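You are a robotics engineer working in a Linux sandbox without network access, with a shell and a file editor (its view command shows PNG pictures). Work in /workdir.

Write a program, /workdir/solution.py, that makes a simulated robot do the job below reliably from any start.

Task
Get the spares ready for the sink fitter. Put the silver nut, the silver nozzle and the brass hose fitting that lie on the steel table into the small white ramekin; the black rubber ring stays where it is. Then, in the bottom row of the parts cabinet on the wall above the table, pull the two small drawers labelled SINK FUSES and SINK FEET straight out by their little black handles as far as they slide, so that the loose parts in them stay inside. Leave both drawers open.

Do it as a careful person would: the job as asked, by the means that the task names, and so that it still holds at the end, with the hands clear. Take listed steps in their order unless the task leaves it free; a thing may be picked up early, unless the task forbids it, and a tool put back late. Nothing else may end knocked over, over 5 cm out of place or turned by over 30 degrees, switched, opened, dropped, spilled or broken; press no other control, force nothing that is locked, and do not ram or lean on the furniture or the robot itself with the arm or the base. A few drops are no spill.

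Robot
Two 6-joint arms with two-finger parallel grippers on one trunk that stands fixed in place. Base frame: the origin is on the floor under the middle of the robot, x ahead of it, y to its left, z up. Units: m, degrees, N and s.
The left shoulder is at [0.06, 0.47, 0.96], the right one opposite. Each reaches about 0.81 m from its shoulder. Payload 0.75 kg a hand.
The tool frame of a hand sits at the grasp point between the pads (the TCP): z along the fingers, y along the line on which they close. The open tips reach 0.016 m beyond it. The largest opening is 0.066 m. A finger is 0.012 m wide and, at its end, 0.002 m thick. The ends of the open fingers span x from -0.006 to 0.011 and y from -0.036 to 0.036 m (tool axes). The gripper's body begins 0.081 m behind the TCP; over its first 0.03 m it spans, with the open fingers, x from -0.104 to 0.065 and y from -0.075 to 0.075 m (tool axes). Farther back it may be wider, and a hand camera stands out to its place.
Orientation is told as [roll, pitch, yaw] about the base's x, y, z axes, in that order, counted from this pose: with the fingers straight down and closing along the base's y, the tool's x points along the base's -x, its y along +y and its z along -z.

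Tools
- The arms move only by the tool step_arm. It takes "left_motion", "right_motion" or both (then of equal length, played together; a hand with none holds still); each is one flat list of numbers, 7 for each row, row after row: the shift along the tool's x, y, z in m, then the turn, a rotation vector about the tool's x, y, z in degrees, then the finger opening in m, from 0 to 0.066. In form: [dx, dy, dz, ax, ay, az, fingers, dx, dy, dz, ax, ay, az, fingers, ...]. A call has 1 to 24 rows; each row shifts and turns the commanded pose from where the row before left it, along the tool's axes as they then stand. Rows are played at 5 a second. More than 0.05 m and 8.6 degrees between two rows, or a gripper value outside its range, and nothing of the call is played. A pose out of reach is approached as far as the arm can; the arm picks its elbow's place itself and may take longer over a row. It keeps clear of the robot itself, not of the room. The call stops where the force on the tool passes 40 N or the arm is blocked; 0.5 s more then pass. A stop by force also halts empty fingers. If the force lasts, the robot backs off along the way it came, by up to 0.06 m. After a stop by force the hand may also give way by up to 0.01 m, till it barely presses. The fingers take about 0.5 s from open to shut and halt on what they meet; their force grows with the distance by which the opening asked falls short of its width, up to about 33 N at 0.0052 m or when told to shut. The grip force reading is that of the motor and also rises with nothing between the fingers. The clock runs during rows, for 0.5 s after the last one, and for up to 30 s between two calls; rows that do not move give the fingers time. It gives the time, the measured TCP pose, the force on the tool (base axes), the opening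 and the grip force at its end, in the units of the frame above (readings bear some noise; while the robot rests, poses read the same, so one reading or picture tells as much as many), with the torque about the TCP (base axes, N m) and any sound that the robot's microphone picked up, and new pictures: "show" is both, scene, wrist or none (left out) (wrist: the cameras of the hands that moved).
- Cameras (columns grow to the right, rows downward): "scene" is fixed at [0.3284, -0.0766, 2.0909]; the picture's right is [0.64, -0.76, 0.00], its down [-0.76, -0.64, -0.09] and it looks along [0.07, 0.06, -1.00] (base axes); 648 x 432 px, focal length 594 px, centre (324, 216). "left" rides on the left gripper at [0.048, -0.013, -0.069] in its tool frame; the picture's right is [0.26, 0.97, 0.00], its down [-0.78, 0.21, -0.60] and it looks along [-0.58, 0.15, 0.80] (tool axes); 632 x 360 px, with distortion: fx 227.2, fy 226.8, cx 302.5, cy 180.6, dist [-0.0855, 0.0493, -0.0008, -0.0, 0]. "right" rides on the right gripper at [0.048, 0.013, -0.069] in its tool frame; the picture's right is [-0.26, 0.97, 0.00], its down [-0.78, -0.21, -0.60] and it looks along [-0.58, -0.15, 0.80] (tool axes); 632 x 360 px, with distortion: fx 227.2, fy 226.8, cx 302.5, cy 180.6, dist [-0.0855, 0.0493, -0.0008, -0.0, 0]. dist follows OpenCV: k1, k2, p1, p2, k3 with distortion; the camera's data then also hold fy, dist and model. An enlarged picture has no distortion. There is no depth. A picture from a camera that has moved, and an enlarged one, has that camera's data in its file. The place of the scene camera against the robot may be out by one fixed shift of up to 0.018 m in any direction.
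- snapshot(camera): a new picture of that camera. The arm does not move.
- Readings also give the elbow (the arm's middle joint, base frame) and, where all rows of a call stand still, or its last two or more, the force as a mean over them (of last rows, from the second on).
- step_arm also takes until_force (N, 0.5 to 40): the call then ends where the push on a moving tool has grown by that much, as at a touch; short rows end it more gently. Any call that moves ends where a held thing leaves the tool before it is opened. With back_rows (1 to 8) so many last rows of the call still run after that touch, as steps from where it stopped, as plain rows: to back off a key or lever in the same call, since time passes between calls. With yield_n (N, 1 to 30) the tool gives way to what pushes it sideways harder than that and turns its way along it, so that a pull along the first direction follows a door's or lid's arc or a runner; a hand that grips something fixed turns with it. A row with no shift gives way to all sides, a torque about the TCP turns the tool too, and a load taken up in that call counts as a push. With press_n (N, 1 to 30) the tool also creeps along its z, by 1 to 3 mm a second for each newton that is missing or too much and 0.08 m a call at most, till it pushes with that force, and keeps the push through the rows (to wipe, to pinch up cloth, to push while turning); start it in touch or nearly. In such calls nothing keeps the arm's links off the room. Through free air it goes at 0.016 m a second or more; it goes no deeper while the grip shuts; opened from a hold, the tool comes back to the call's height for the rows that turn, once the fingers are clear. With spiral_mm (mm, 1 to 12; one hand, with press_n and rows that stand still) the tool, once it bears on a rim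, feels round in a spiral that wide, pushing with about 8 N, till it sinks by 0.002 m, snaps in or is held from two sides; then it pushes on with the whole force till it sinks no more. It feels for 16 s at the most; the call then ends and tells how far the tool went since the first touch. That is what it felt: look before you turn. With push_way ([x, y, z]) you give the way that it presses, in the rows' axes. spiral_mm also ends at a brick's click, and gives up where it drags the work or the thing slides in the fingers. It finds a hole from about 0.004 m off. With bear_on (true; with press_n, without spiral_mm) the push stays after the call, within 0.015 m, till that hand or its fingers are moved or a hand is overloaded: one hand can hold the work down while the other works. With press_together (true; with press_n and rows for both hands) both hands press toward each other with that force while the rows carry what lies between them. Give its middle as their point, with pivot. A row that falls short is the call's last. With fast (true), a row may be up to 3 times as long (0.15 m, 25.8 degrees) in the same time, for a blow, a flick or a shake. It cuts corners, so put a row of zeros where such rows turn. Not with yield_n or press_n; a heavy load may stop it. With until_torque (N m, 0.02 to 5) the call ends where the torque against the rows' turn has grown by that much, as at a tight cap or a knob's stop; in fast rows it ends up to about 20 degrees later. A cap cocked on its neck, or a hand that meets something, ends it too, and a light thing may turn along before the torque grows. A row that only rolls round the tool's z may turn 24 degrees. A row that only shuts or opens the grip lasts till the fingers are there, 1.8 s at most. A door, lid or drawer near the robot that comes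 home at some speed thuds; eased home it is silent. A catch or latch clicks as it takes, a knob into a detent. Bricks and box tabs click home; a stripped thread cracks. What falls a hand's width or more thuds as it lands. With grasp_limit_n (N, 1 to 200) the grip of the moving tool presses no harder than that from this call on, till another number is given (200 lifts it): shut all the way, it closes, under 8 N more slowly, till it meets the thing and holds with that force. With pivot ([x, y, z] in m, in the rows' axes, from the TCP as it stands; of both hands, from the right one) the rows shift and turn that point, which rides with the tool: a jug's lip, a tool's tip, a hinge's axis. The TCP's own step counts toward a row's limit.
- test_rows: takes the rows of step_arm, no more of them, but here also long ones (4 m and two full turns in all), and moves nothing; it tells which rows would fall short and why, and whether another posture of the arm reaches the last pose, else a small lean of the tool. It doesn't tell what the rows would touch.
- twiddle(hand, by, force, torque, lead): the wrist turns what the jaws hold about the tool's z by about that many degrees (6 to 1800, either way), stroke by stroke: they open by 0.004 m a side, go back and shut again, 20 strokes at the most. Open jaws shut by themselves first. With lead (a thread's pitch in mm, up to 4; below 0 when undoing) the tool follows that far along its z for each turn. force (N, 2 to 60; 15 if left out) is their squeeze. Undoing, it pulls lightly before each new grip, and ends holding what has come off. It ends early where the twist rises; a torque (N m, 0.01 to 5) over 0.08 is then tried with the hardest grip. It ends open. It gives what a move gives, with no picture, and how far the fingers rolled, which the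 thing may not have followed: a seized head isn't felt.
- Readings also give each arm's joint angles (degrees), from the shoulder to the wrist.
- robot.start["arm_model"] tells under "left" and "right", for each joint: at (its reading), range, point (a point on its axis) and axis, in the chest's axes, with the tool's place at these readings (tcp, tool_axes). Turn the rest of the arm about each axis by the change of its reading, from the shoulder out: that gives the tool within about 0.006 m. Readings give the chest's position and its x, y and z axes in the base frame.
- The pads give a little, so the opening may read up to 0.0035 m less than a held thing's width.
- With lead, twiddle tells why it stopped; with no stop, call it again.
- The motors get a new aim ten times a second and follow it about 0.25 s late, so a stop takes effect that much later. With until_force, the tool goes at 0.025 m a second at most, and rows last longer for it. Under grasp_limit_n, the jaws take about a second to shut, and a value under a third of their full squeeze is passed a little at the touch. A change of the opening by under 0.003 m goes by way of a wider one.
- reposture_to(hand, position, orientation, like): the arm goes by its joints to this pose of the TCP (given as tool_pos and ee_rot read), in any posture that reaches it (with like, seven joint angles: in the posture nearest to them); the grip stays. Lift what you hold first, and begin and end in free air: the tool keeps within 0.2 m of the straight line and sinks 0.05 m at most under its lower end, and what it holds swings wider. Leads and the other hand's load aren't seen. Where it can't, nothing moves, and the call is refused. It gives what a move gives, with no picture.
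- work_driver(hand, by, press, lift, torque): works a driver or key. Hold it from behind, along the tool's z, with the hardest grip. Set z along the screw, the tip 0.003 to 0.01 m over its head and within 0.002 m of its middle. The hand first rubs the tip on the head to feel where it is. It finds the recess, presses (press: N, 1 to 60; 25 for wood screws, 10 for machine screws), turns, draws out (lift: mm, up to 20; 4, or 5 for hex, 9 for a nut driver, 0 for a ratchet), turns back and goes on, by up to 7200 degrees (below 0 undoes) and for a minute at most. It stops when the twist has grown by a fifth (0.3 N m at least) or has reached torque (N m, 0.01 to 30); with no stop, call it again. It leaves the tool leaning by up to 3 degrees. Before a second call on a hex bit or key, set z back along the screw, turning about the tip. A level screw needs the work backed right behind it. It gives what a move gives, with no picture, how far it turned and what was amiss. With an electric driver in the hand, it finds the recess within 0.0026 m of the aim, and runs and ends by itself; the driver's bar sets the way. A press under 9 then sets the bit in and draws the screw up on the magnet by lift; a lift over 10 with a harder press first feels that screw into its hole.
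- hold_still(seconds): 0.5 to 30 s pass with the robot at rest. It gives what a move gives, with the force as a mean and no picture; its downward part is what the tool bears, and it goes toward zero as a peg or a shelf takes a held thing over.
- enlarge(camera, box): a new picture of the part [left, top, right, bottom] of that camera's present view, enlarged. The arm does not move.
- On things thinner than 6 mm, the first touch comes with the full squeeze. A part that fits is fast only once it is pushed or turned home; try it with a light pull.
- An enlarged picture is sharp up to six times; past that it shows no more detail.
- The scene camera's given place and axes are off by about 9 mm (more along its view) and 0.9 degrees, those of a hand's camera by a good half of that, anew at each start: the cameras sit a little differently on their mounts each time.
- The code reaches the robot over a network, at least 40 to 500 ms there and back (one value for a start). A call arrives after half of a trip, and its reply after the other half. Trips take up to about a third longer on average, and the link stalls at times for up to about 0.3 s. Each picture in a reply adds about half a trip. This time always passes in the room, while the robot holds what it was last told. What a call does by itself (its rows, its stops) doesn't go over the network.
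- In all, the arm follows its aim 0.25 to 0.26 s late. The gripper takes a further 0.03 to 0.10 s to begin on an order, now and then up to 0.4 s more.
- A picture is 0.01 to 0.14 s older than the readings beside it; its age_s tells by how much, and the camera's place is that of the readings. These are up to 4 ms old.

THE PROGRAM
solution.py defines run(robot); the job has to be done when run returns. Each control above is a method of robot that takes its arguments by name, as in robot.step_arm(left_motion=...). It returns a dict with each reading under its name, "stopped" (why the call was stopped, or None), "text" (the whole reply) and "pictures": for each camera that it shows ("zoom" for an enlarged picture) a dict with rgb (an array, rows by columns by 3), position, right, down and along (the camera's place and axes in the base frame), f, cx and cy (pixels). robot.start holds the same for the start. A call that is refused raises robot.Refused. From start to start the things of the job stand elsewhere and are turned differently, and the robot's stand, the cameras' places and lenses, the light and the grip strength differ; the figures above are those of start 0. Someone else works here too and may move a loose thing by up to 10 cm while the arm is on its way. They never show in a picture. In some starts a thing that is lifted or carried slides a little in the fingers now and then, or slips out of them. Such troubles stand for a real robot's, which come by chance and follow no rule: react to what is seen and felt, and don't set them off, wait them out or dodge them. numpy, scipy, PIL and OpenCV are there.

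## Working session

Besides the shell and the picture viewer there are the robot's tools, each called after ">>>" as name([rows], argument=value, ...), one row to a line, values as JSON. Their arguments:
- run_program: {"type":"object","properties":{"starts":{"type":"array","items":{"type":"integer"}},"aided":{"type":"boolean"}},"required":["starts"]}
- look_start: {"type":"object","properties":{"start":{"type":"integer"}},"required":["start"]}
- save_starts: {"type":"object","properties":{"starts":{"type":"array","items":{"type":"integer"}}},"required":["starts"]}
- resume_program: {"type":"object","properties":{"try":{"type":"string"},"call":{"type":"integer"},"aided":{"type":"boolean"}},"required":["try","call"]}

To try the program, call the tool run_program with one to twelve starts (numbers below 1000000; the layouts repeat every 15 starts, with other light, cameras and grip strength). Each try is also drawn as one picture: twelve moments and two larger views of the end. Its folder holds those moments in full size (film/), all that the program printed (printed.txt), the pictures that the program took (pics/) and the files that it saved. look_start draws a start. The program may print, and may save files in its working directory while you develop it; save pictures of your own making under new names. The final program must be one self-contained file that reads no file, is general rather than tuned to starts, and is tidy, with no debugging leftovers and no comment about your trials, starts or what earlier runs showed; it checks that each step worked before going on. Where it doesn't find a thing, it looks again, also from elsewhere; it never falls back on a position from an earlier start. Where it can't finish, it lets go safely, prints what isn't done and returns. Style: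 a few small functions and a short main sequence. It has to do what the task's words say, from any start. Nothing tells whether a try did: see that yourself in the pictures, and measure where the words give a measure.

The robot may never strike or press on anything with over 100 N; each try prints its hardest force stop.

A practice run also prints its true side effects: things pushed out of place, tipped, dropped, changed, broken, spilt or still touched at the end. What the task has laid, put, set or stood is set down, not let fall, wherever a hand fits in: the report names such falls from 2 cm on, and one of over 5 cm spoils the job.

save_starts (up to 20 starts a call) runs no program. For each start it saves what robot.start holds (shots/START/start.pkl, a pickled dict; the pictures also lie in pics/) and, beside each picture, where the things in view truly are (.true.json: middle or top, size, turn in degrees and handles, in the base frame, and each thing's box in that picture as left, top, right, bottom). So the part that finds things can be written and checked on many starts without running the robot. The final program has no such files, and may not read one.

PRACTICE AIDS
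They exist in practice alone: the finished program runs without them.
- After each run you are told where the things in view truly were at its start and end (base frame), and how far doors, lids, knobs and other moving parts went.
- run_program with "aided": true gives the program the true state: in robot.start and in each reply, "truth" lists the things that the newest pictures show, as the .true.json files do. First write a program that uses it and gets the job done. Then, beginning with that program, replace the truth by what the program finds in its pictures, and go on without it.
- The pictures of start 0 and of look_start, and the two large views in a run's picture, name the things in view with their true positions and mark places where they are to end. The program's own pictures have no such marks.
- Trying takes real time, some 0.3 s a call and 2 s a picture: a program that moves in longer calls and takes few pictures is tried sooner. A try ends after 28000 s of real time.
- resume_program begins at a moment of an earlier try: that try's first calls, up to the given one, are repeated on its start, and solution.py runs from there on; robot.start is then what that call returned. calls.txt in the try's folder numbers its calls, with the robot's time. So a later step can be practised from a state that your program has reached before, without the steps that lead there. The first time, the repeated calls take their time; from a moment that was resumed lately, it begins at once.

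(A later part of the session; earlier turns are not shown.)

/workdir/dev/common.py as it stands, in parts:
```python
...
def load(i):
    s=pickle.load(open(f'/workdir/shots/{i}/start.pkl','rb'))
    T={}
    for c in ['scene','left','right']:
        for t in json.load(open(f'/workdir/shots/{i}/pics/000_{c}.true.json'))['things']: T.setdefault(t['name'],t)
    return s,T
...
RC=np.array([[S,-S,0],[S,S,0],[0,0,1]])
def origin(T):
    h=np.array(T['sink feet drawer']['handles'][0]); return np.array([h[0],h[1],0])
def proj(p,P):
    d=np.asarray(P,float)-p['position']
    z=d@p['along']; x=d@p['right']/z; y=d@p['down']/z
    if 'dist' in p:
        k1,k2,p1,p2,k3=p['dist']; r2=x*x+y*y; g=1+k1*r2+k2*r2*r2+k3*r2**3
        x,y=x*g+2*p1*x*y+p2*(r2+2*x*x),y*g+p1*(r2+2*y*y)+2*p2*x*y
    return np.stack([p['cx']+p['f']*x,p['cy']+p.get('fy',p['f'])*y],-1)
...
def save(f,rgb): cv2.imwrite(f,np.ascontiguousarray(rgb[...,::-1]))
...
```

View /tmp/m1.png

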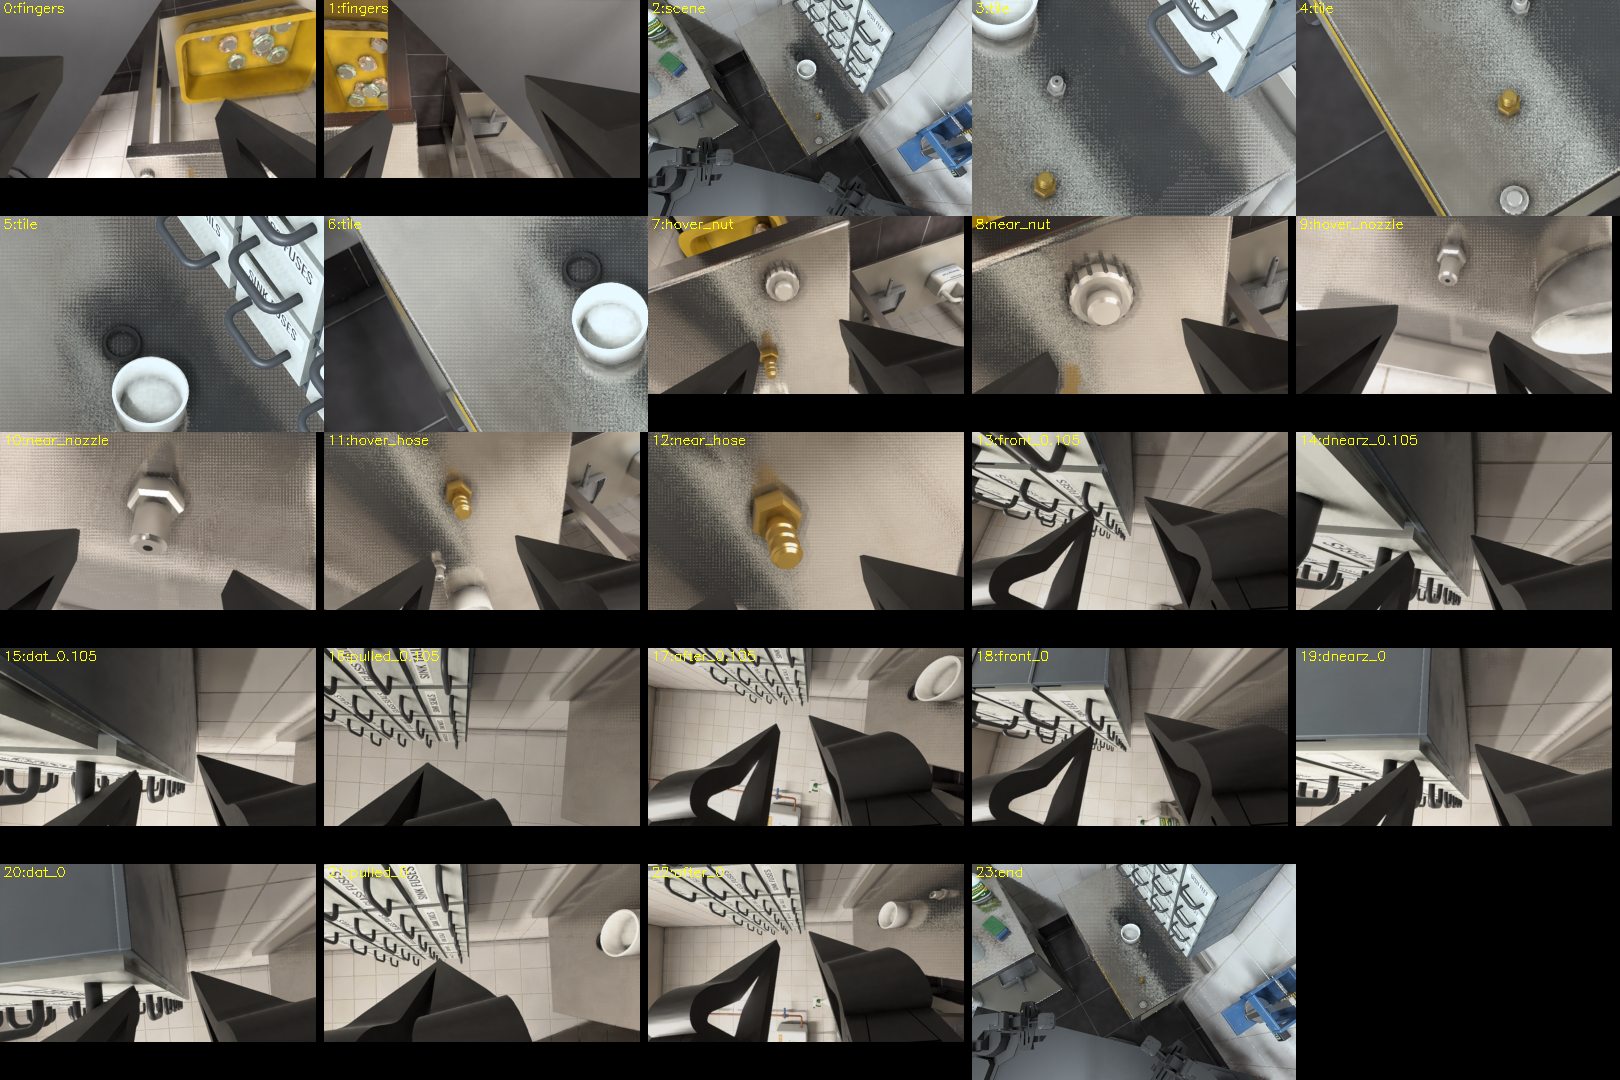

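View /tmp/m2.png

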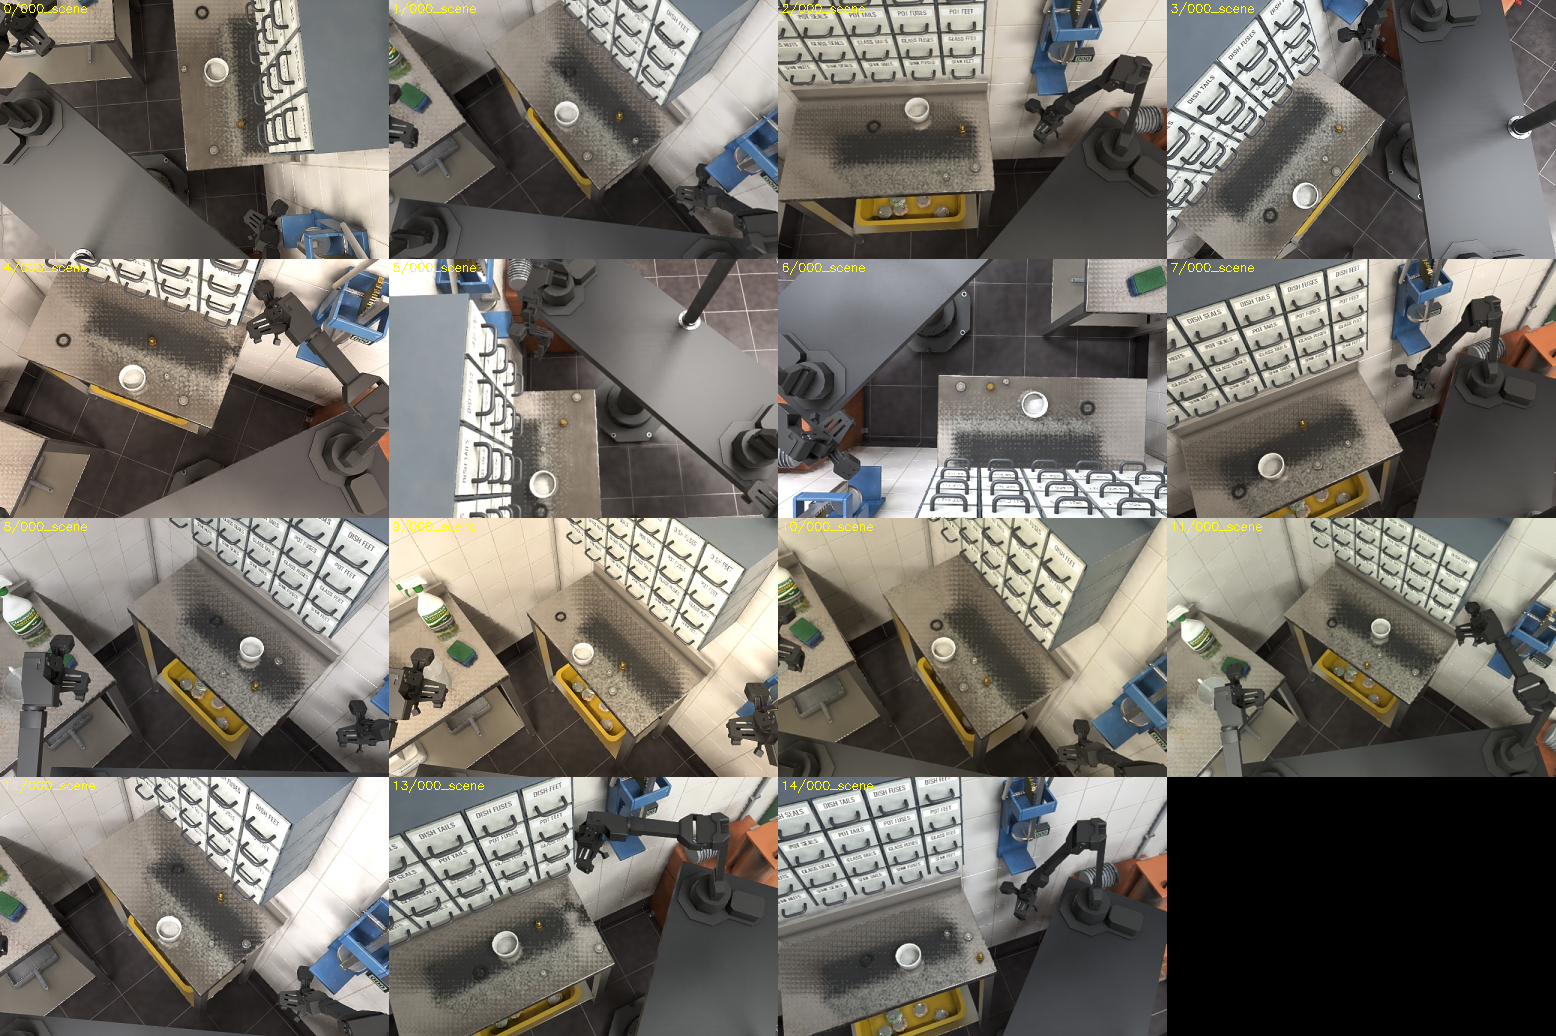

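```bash
cd /workdir; head -70 runs/006_start20/printed.txt; python - <<'E'
import pickle,numpy as np
s=pickle.load(open('/workdir/shots/0/start.pkl','rb'))
m=s['arm_model']['right']
print(m.keys() if isinstance(m,dict) else type(m))
for k,v in m.items(): print(k,v)
L=pickle.load(open('/workdir/runs/006_start20/log.pkl','rb'))
for e in L[:9]+L[13:14]:
    p=e['pic']; print(e['tag'],{k:(np.round(v,3) if k!='rgb' else v.shape) for k,v in p.items() if not isinstance(v,str)})
E
```

```text
rest left t 4.0 miss None lead [-1.6  0.4  4.7] F [  4.9 -11.6   7.5] w 0.066 0.1 None
rest right t 8.2 miss None lead [-1.5  0.8 10. ] F [ 1.7  0.9 -9. ] w 0.066 0.1 None
   settle miss [ 1.  -0.8 -2.6] lead [ 1.3  1.5 -0. ] F [ -9.6 -10.3  -4.4] 
hover right t 13.1 miss [ 1.  -0.8 -2.6] lead [ 1.3  1.5 -0. ] F [ -9.6 -10.3  -4.4] w 0.0498 0.1 None
   settle miss [ 1.3  0.5 -0.2] lead [-3.   0.4 -4.1] F [1.6 1.7 6.2] 
   settle miss [ 0.5  0.4 -1.1] lead [-3.   0.7 10.4] F [ 7.2  7.3 -4.6] 
   settle miss [-1.5  0.1  0.2] lead [-2.7 -1.   9.5] F [10.8 11.9 -1.8] 
   settle miss [-0.9 -1.4  0.8] lead [ 2.3  1.9 -0. ] F [ -9.2 -10.1  -1.1] 
   settle miss [ 0.3 -0.9 -0.2] lead [2.  2.8 0.2] F [ -8.6 -10.1   0.1] 
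   settle miss [-0.1  0.6 -0.2] lead [0.2 3.7 0.4] F [ -7.9 -12.7  -1.5] 
near right t 19.5 miss [-0.1  0.6 -0.2] lead [0.2 3.7 0.4] F [ -7.9 -12.7  -1.5] w 0.0498 0.1 None
   settle miss [-0.2  1.3 -0.8] lead [ 0.3  1.6 14.8] F [ 1.1  1.3 -7.2] 
   settle miss [-0.5  0.   0.5] lead [ 1.4 -0.2  5.5] F [-24.2  24.6  -5.2] 
hover left t 31.7 miss [-0.5  0.   0.5] lead [ 1.4 -0.2  5.5] F [-24.2  24.6  -5.2] w 0.0499 0.0 None
   settle miss [ 1.5 -0.8  0.1] lead [ 1.1 -0.6  6.8] F [-21.9  24.   -2.1] 
   settle miss [-0.3  1.4 -4.8] lead [0. 0. 0.] F [-19.5  20.   -4.4] stopped in row 3 (left hand): the force on the tool passed its limit at 40 N (the readings are from after the stop); the commanded pose is now the measured one
   settle miss [ 0.1  0.4 -5.1] lead [-0.9 -0.2 -8.8] F [-23.1  25.9  -3.5] 
   settle miss [-0.1 -0.3 -0.1] lead [-0.9  0.2 -8.8] F [-21.7  24.8  -3.7] 
near left t 36.6 miss [-0.1 -0.3 -0.1] lead [-0.9  0.2 -8.8] F [-21.7  24.8  -3.7] w 0.0499 0.1 None
   settle miss [  4.5  -5.3 -34.6] lead [0. 0. 0.] F [-18.6  19.4  -1.2] stopped in row 5 (left hand): the force on the tool passed its limit at 40 N (the readings are from after the stop); the commanded pose is now the measured one
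   settle miss [  0.3  -0.6 -15.8] lead [-0.5  0.9 33.7] F [-0.1  0.4 -9. ] 
   settle miss [-0.3  0.5  2.5] lead [ 0.   0.1 -0.1] F [-19.5  21.4  -4.4] 
   settle miss [ 0.9 -0.2 -4.1] lead [ 0.5 -1.4  2.4] F [-13.4 -13.   -5.7] 
   settle miss [ 0.5 -1.  -1.7] lead [-2.1 -0.3 22.6] F [ 3.7  3.3 -5.7] 
hover right t 53.7 miss [ 0.5 -1.  -1.7] lead [-2.1 -0.3 22.6] F [ 3.7  3.3 -5.7] w 0.0498 0.0 None
   settle miss [ 1.7 -0.6  2.7] lead [-3.8  0.4 -2.8] F [3.  2.2 6.1] 
   settle miss [ 0.4 -1.1 -0.8] lead [-4.1  1.3 -1.7] F [3.5 2.5 6.2] 
   settle miss [-0.6  0.5  0.3] lead [-2.4  1.9  2.2] F [-13.1 -14.5  -3.6] 
near right t 57.6 miss [-0.6  0.5  0.3] lead [-2.4  1.9  2.2] F [-13.1 -14.5  -3.6] w 0.0498 0.1 None
   settle miss [-1.5  1.4 -2. ] lead [-1.  -1.4 22.9] F [-1.4 -0.1 -8.5] 
drawer q [array([  54.,   40.,   56., -116.,   61.,    3.]), array([  69.,   51.,   38., -110.,   72.,  -12.])] [-0.02159857  0.03498273  0.09492538]
   settle miss [ 0.5  1.3 -0.9] lead [ -5.4 -11.8  24.7] F [ 0.8  3.3 -7.1] 
front right t 71.5 miss [ 0.5  1.3 -0.9] lead [ -5.4 -11.8  24.7] F [ 0.8  3.3 -7.1] w 0.0498 0.1 None
   settle miss [-4.8  3.6  2.8] lead [ 3.3 -6.3  2.8] F [-8.6 -7.8 -1. ] 
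   settle miss [-4.2  4.4  2.7] lead [  7.5 -10.6  -5.4] F [-3.9  7.1  6. ] 
   settle miss [-4.3  4.9 -0.3] lead [  5.7 -23.9  17.3] F [ 6.5 24.5  1.6] 
   settle miss [-4.3  5.1 -0.5] lead [  9.7 -29.1  17.8] F [ 1.7 24.   1.2] 
   settle miss [-4.1  5.4 -0.5] lead [ 13.4 -34.6  18.4] F [-3.8 23.  -0.1] 
   settle miss [-4.1  5.4 -0.8] lead [ 17.  -40.2  19.2] F [-7.  25.  -1.5] 
near right t 78.4 miss [-4.1  5.4 -0.8] lead [ 17.  -40.2  19.2] F [-7.  25.  -1.5] w 0.0366 1.2 None
   settle miss [-21.3  12.9  -4.3] lead [0. 0. 0.] F [3.4 7.8 0.9] stopped in row 4 (right hand): the force on the tool passed its limit at 47 N (the readings are from after the stop); the commanded pose is now the measured one
   settle miss [-17.7  15.6  -6.6] lead [0. 0. 0.] F [-3.7 -3.5 -6.2] stopped in row 3 (right hand): the force on the tool passed its limit at 40 N (the readings are from after the stop); the commanded pose is now the measured one
   settle miss [-13.5  21.   -7.9] lead [ 11.1 -25.7  23. ] F [-11.5   9.2 -10.3] 
   settle miss [-13.1  21.5  -9.3] lead [ 23.1 -47.4  26.5] F [-11.4  25.4  -8.1] 
   settle miss [-11.6  20.6 -11.8] lead [0. 0. 0.] F [ 2.6 -1.   0.8] stopped in row 3 (right hand): the force on the tool passed its limit at 40 N (the readings are from after the stop); the commanded pose is now the measured one
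   settle miss [-11.3  20.5 -13.3] lead [  8.8 -24.9  22.4] F [ 4.8 22.6 -4.6] 
at right t 87.6 miss [-11.3  20.5 -13.3] lead [  8.8 -24.9  22.4] F [ 4.8 22.6 -4.6] w 0.0354 0.1 None
shut right t 89.0 miss [-16.3  21.8  -5.5] lead [ 13.8 -26.2  14.6] F [-2.1 14.3 -3.6] w 0.0 16.3 None
pull 0.04 0.0395 Fn -3.1 right t 91.0 miss None lead [-0.5 -1.8  5.2] F [-2.9 -7.3 -4.9] w 0.0 16.0 None
pull 0.08 0.0792 Fn -7.2 right t 93.0 miss None lead [ 2.5  1.7 -5.3] F [ -6.9 -17.1  -4.3] w 0.0 16.2 None
pull 0.12 0.1190 Fn -6.3 right t 95.1 miss None lead [ 2.7  2.2 -6.3] F [ -8.  -16.9  -4.5] w 0.0 15.6 None
pull 0.13 0.1288 Fn -8.2 right t 96.1 miss None lead [ 2.   1.8 -4.6] F [ -6.2 -17.8  -4.5] w 0.0 15.4 None
pull 0.14 0.1402 Fn -8.9 right t 97.1 miss None lead [ 2.7  0.6 -5.1] F [ -6.8 -19.4  -5.3] w 0.0 15.7 None
pull 0.15 0.1501 Fn -9.3 right t 98.2 miss None lead [ 2.2  0.2 -5.2] F [ -6.2 -19.3  -5.2] w 0.0 16.3 None
pull 0.16 0.1597 Fn -10.1 right t 99.2 miss None lead [ 2.5  0.9 -6.1] F [ -6.1 -20.4  -4.3] w 0.0 15.9 None
open right t 100.6 miss None lead [ 2.7  0.6 -6.1] F [ -3.8 -10.5  -1.7] w 0.03 0.0 None
drawer q [array([  55.,   17.,   88., -116.,   60.,   12.]), array([  75.,   26.,   75., -107.,   77.,    1.])] [-0.02317218  0.03010051  0.03010051]
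   settle miss [-0.4 -0.1  0.7] lead [ 3.8 -5.3  2.5] F [ 4.  15.2  0.3] 
front right t 106.6 miss [-0.4 -0.1  0.7] lead [ 3.8 -5.3  2.5] F [ 4.  15.2  0.3] w 0.05 0.0 None
   settle miss [-1.2  2.6 -1.3] lead [ 8.8 -1.4 -4.7] F [-13.3  -9.4  -3.9] 
   settle miss [-0.8  3.4 -1.5] lead [  4.9 -12.    6. ] F [ 3.5 16.4  0.1] 
   settle miss [-1.   3.1 -1.7] lead [  5.7 -15.1   7.7] F [ 4.7 20.2 -0.1] 
   settle miss [-1.   2.9 -1.6] lead [  6.6 -18.1   9.2] F [ 2.3 21.5 -2.7] 
   settle miss [-1.1  2.6 -1.8] lead [  7.5 -20.7  11. ] F [ 2.5 23.7 -2.3] 
   settle miss [-1.2  2.3 -1.9] lead [  8.5 -23.   12.9] F [ 2.2 25.9 -2.5] 
near right t 113.0 miss [-1.2  2.3 -1.9] lead [  8.5 -23.   12.9] F [ 2.2 25.9 -2.5] w 0.036 0.1 None
   settle miss [-20.8   4.8   0.1] lead [0. 0. 0.] F [4.1 2.8 1.5] stopped in row 4 (right hand): the force on the tool passed its limit at 40 N (the readings are from after the stop); the commanded pose is now the measured one
   settle miss [-16.2  10.7  -4.3] lead [0. 0. 0.] F [5.8 6.5 0.8] stopped in row 3 (right hand): the force on the tool passed its limit at 40 N (the readings are from after the stop); the commanded pose is now the measured one
   settle miss [-13.6  13.5  -5.6] lead [ 11.9 -17.   16.7] F [-28.2   2.  -16.2] 
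   settle miss [-12.4  13.3  -7.5] lead [0. 0. 0.] F [-21.6  15.3  -5.1] stopped in row 2 (right hand): the force on the tool passed its limit at 59 N (the readings are from after the stop); the commanded pose is now the measured one
dict_keys(['at', 'range', 'point', 'axis', 'slides', 'tcp', 'tool_axes'])
at [14.46, 13.81, 0.0, 144.21, 0.1, 22.13, 14.13]
range [[-175.0, 175.0], [-104.0, 70.0], [0.0, 0.0], [2.0, 178.0], [-175.0, 175.0], [-105.0, 126.0], [-175.0, 175.0]]
point [[0.06, -0.47, -0.0481], [0.06, -0.47, 0.0], [0.06, -0.47, 0.0], [0.1853, -0.4377, 0.2771], [0.2578, -0.419, 0.0917], [0.2941, -0.4097, -0.0011], [0.2938, -0.4097, -0.1058]]
axis [[0.0, 0.0, 1.0], [-0.2496, 0.9683, 0.0], [0.0, 0.0, 0.0], [-0.2496, 0.9683, 0.0], [0.3625, 0.0934, -0.9273], [-0.2481, 0.9687, 0.0006], [-0.0027, 0.0, -1.0]]
slides [False, False, False, False, False, False, False]
tcp [0.2936, -0.4097, -0.2008]
tool_axes [[-1.0, -0.0033, 0.0019], [-0.0033, 1.0, 0.0], [-0.0019, 0.0, -1.0]]
fingers {'position': array([0.123, 0.262, 1.111]), 'right': array([ 0.824,  0.565, -0.051]), 'down': array([ 0.396, -0.508,  0.765]), 'along': array([ 0.406, -0.65 , -0.642]), 'f': np.float64(434.4), 'cx': np.float64(289.2), 'cy': np.float64(259.2), 'age_s': np.float64(0.046), 'rgb': (357, 632, 3)}
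fingers {'position': array([ 0.121, -0.263,  1.106]), 'right': array([-0.823,  0.566,  0.052]), 'down': array([0.396, 0.506, 0.766]), 'along': array([ 0.407,  0.651, -0.641]), 'f': np.float64(434.4), 'cx': np.float64(289.2), 'cy': np.float64(259.2), 'age_s': np.float64(0.028), 'rgb': (357, 632, 3)}
scene {'position': array([ 0.136, -0.134,  1.995]), 'right': array([ 0.24 , -0.971,  0.   ]), 'down': array([-0.928, -0.229, -0.293]), 'along': array([ 0.284,  0.07 , -0.956]), 'f': np.float64(538.4), 'cx': np.float64(324.0), 'cy': np.float64(216.0), 'age_s': np.float64(0.077), 'rgb': (432, 648, 3)}
tile {'position': array([ 0.136, -0.134,  1.995]), 'right': array([ 0.24 , -0.971,  0.   ]), 'down': array([-0.928, -0.229, -0.293]), 'along': array([ 0.284,  0.07 , -0.956]), 'f': np.float64(2153.4), 'cx': np.float64(84.0), 'cy': np.float64(304.0), 'age_s': np.float64(0.057), 'rgb': (432, 648, 3)}
tile {'position': array([ 0.136, -0.134,  1.995]), 'right': array([ 0.24 , -0.971,  0.   ]), 'down': array([-0.928, -0.229, -0.293]), 'along': array([ 0.284,  0.07 , -0.956]), 'f': np.float64(2153.4), 'cx': np.float64(364.0), 'cy': np.float64(140.0), 'age_s': np.float64(0.113), 'rgb': (432, 648, 3)}
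tile {'position': array([ 0.136, -0.134,  1.995]), 'right': array([ 0.24 , -0.971,  0.   ]), 'down': array([-0.928, -0.229, -0.293]), 'along': array([ 0.284,  0.07 , -0.956]), 'f': np.float64(2153.4), 'cx': np.float64(328.0), 'cy': np.float64(668.0), 'age_s': np.float64(0.092), 'rgb': (432, 648, 3)}
tile {'position': array([ 0.136, -0.134,  1.995]), 'right': array([ 0.24 , -0.971,  0.   ]), 'down': array([-0.928, -0.229, -0.293]), 'along': array([ 0.284,  0.07 , -0.956]), 'f': np.float64(2153.4), 'cx': np.float64(600.0), 'cy': np.float64(520.0), 'age_s': np.float64(0.072), 'rgb': (432, 648, 3)}
hover_nut {'position': array([ 0.283, -0.161,  1.019]), 'right': array([-0.622,  0.779,  0.08 ]), 'down': array([0.487, 0.305, 0.818]), 'along': array([ 0.613,  0.548, -0.569]), 'f': np.float64(347.7), 'cx': np.float64(322.4), 'cy': np.float64(286.4), 'age_s': np.float64(0.039), 'rgb': (357, 632, 3)}
near_nut {'position': array([ 0.287, -0.153,  0.98 ]), 'right': array([-0.621,  0.78 ,  0.078]), 'down': array([0.489, 0.308, 0.816]), 'along': array([ 0.612,  0.545, -0.573]), 'f': np.float64(544.0), 'cx': np.float64(325.8), 'cy': np.float64(329.2), 'age_s': np.float64(0.025), 'rgb': (357, 632, 3)}
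front_0.105 {'position': array([ 0.403, -0.109,  1.185]), 'right': array([ 0.316, -0.066, -0.946]), 'down': array([-0.523,  0.82 , -0.232]), 'along': array([0.792, 0.568, 0.225]), 'f': np.float64(217.2), 'cx': np.float64(306.6), 'cy': np.float64(178.9), 'age_s': np.float64(0.048), 'rgb': (357, 632, 3)}
```

```bash
cd /workdir/dev; cat > /tmp/a.py <<'E'
import sys; sys.path.insert(0,'/workdir/dev')
from common import *
L=pickle.load(open('/workdir/runs/006_start20/log.pkl','rb'))
T=L[0]['truth']; o=origin(T); print(T['sink feet drawer'])
ims=[]
for e in [L[13],L[14],L[18],L[19]]:
    p=e['pic']; im=cv2.resize(p['rgb'],None,fx=1.3,fy=1.3)
    print(e['tag'],np.round((p['position']-o)@RC,4),np.round((e['pose'][:3,3]-o)@RC,4))
    def seg(a,b,c):
        P=np.linspace(a,b,30)@RC.T+o; ok=(P-p['position'])@p['along']>0.01
        U=proj(p,P[ok])*1.3
        if len(U): cv2.polylines(im,[U.astype(np.int32)],False,c,1)
    for i in range(3):
        for j in range(2):
            u,z=i*.105,1.228+j*.085
            seg([u-.028,0,z],[u+.028,0,z],(255,0,0)); seg([u-.028,0,z],[u-.028,-.026,z],(255,0,0)); seg([u+.028,0,z],[u+.028,-.026,z],(255,0,0))
    seg([-.056,-.026,1.19],[.581,-.026,1.19],(0,255,0)); seg([-.056,-.026,1.19],[-.056,-.026,1.53],(0,255,0))
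    ims.append(im)
save('/tmp/m.png',np.vstack([np.hstack(ims[:2]),np.hstack(ims[2:])]))
E
python /tmp/a.py
```

```text
{'name': 'sink feet drawer', 'centre': [0.544, -0.222, 1.223], 'handles': [[0.477, -0.155, 1.228]], 'moves': 'slides', 'axis': [-0.71, 0.71, 0.0], 'now': -0.0, 'shut_open': [0.0, 0.13]}
front_0.105 [-0.0195  0.0851  1.1854] [0.0634 0.0697 1.2042]
dnearz_0.105 [0.0024 0.0416 1.1956] [0.0856 0.0315 1.2156]
front_0 [-0.1315  0.0781  1.1944] [-0.0477  0.0674  1.2115]
dnearz_0 [-0.1066  0.0335  1.2026] [-0.0218  0.0264  1.2174]
```

View /tmp/m.png

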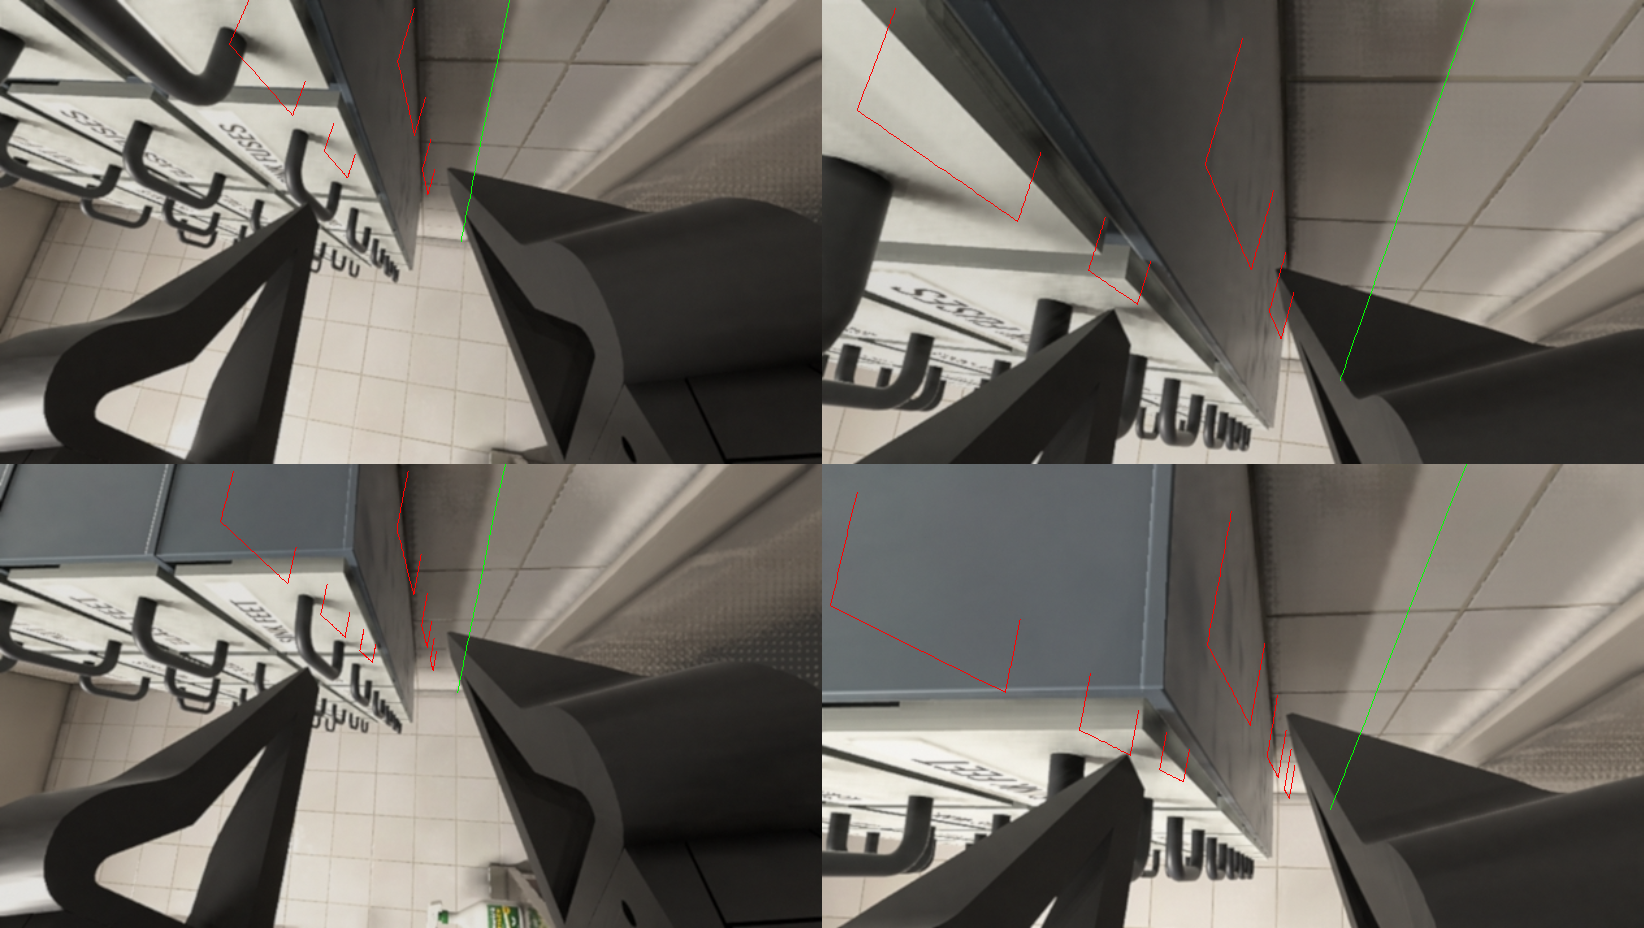

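```bash
cd /workdir/dev; cat > /tmp/a.py <<'E'
import sys; sys.path.insert(0,'/workdir/dev')
from common import *
L=pickle.load(open('/workdir/runs/006_start20/log.pkl','rb'))
M=pickle.load(open('/workdir/runs/004_start8/log.pkl','rb'))
print([e['tag'] for e in M])
for n in ('wash arm nut','rinse nozzle','hose tail','ramekin','drain seal'): print(L[0]['truth'][n])
ims=[L[k]['pic']['rgb'][:,136:496] for k in (8,10,12)]+[e['pic']['rgb'][:,136:496] for e in M if e['tag'].startswith('near')][:3]
ims=[cv2.resize(i,None,fx=1.45,fy=1.45,interpolation=cv2.INTER_CUBIC) for i in ims]
save('/tmp/m.png',np.vstack([np.hstack(ims[:3]),np.hstack(ims[3:])]))
E
python /tmp/a.py
```

```text
['fingers0', 'fingers0', 'scene', 'tile', 'tile', 'tile', 'tile', 'hover_nut', 'hoverz_nut', 'near_nut', 'at_nut', 'shut_nut', 'over_nut', 'put_nut', 'left_nut', 'hover_nozzle', 'hoverz_nozzle', 'near_nozzle', 'at_nozzle', 'shut_nozzle', 'over_nozzle', 'put_nozzle', 'left_nozzle', 'hover_hose', 'hoverz_hose', 'near_hose', 'at_hose', 'shut_hose', 'over_hose', 'put_hose', 'left_hose', 'bowl', 'front_0.105', 'frontz_0.105', 'dnear_0.105', 'dnearz_0.105', 'dat_0.105', 'dshut_0.105', 'pulled_0.105', 'after_0.105', 'front_0', 'frontz_0', 'dnear_0', 'dnearz_0', 'dat_0', 'dshut_0', 'pulled_0', 'after_0', 'end']
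{'name': 'wash arm nut', 'centre': [0.344, -0.102, 0.888], 'size': [0.03, 0.03, 0.017], 'yaw': 46.0, 'tilt': 0, 'foot_top_z': [0.88, 0.897]}
{'name': 'rinse nozzle', 'centre': [0.556, -0.059, 0.892], 'size': [0.022, 0.022, 0.024], 'yaw': 87.0, 'tilt': 0, 'foot_top_z': [0.88, 0.904]}
{'name': 'hose tail', 'centre': [0.443, -0.073, 0.899], 'size': [0.026, 0.026, 0.038], 'yaw': 161.0, 'tilt': 0, 'foot_top_z': [0.88, 0.918]}
{'name': 'ramekin', 'centre': [0.635, 0.023, 0.901], 'size': [0.087, 0.087, 0.042], 'yaw': 132.0, 'tilt': 0, 'foot_top_z': [0.88, 0.922]}Traceback (most recent call last):
  File "/tmp/a.py", line 6, in <module>
    for n in ('wash arm nut','rinse nozzle','hose tail','ramekin','drain seal'): print(L[0]['truth'][n])
                                                                                       ~~~~~~~~~~~~~^^^
KeyError: 'drain seal'
```

View /tmp/m.png

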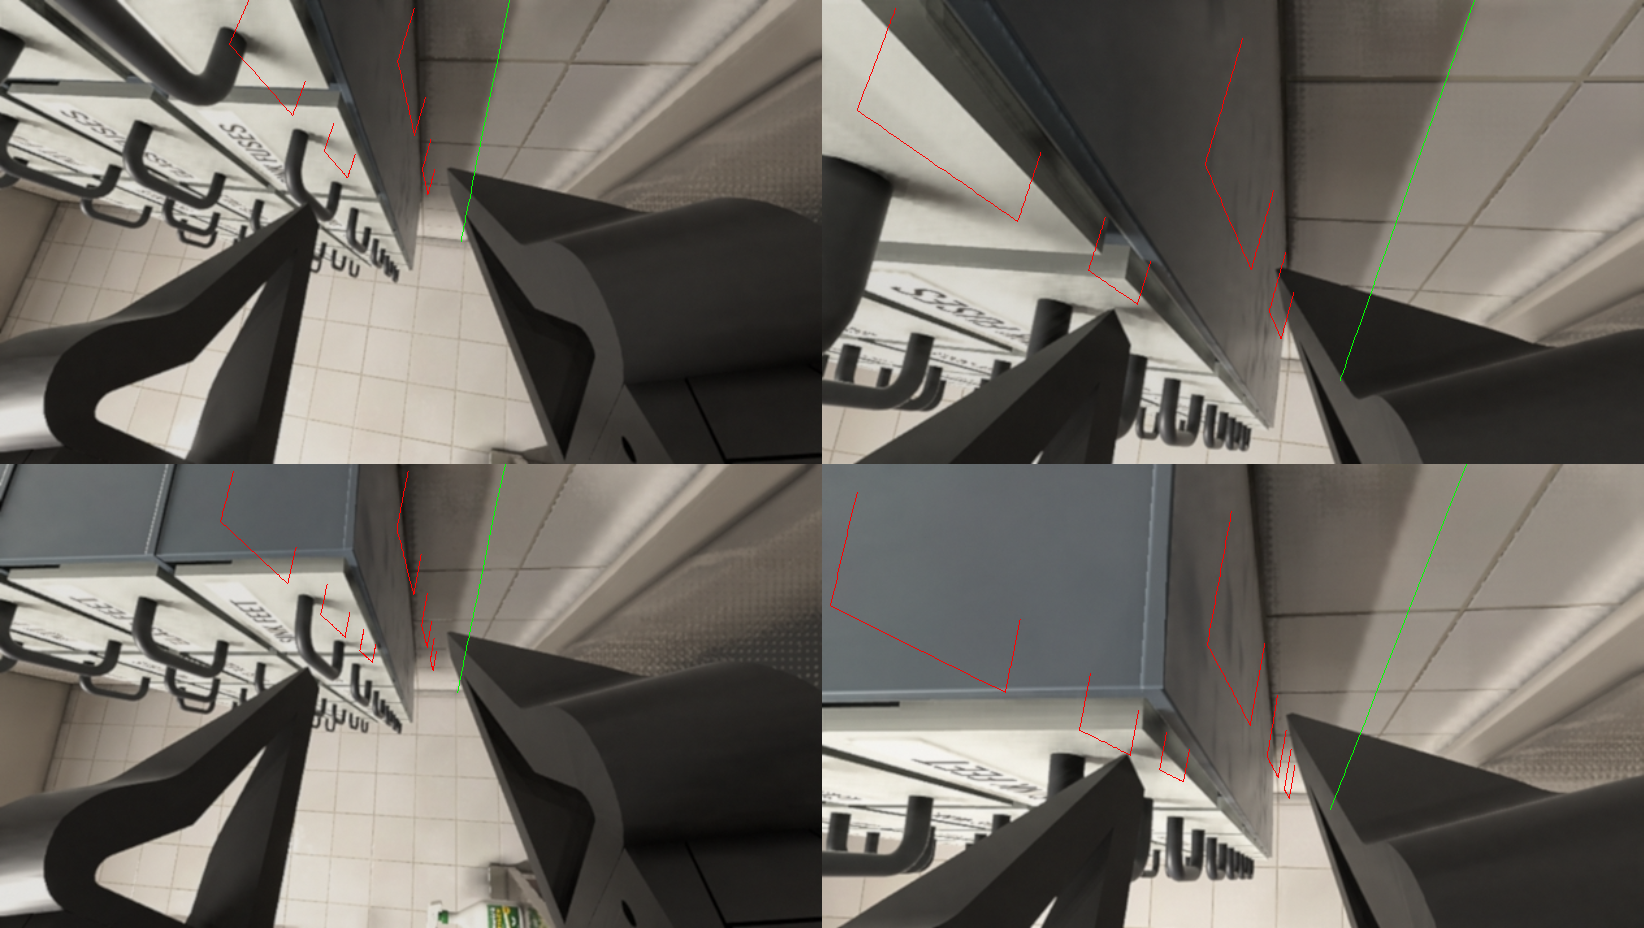

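```bash
cd /workdir/dev; sed -i "s/,'drain seal')/)/" /tmp/a.py; python /tmp/a.py >/dev/null && echo ok
```

```text
ok
```

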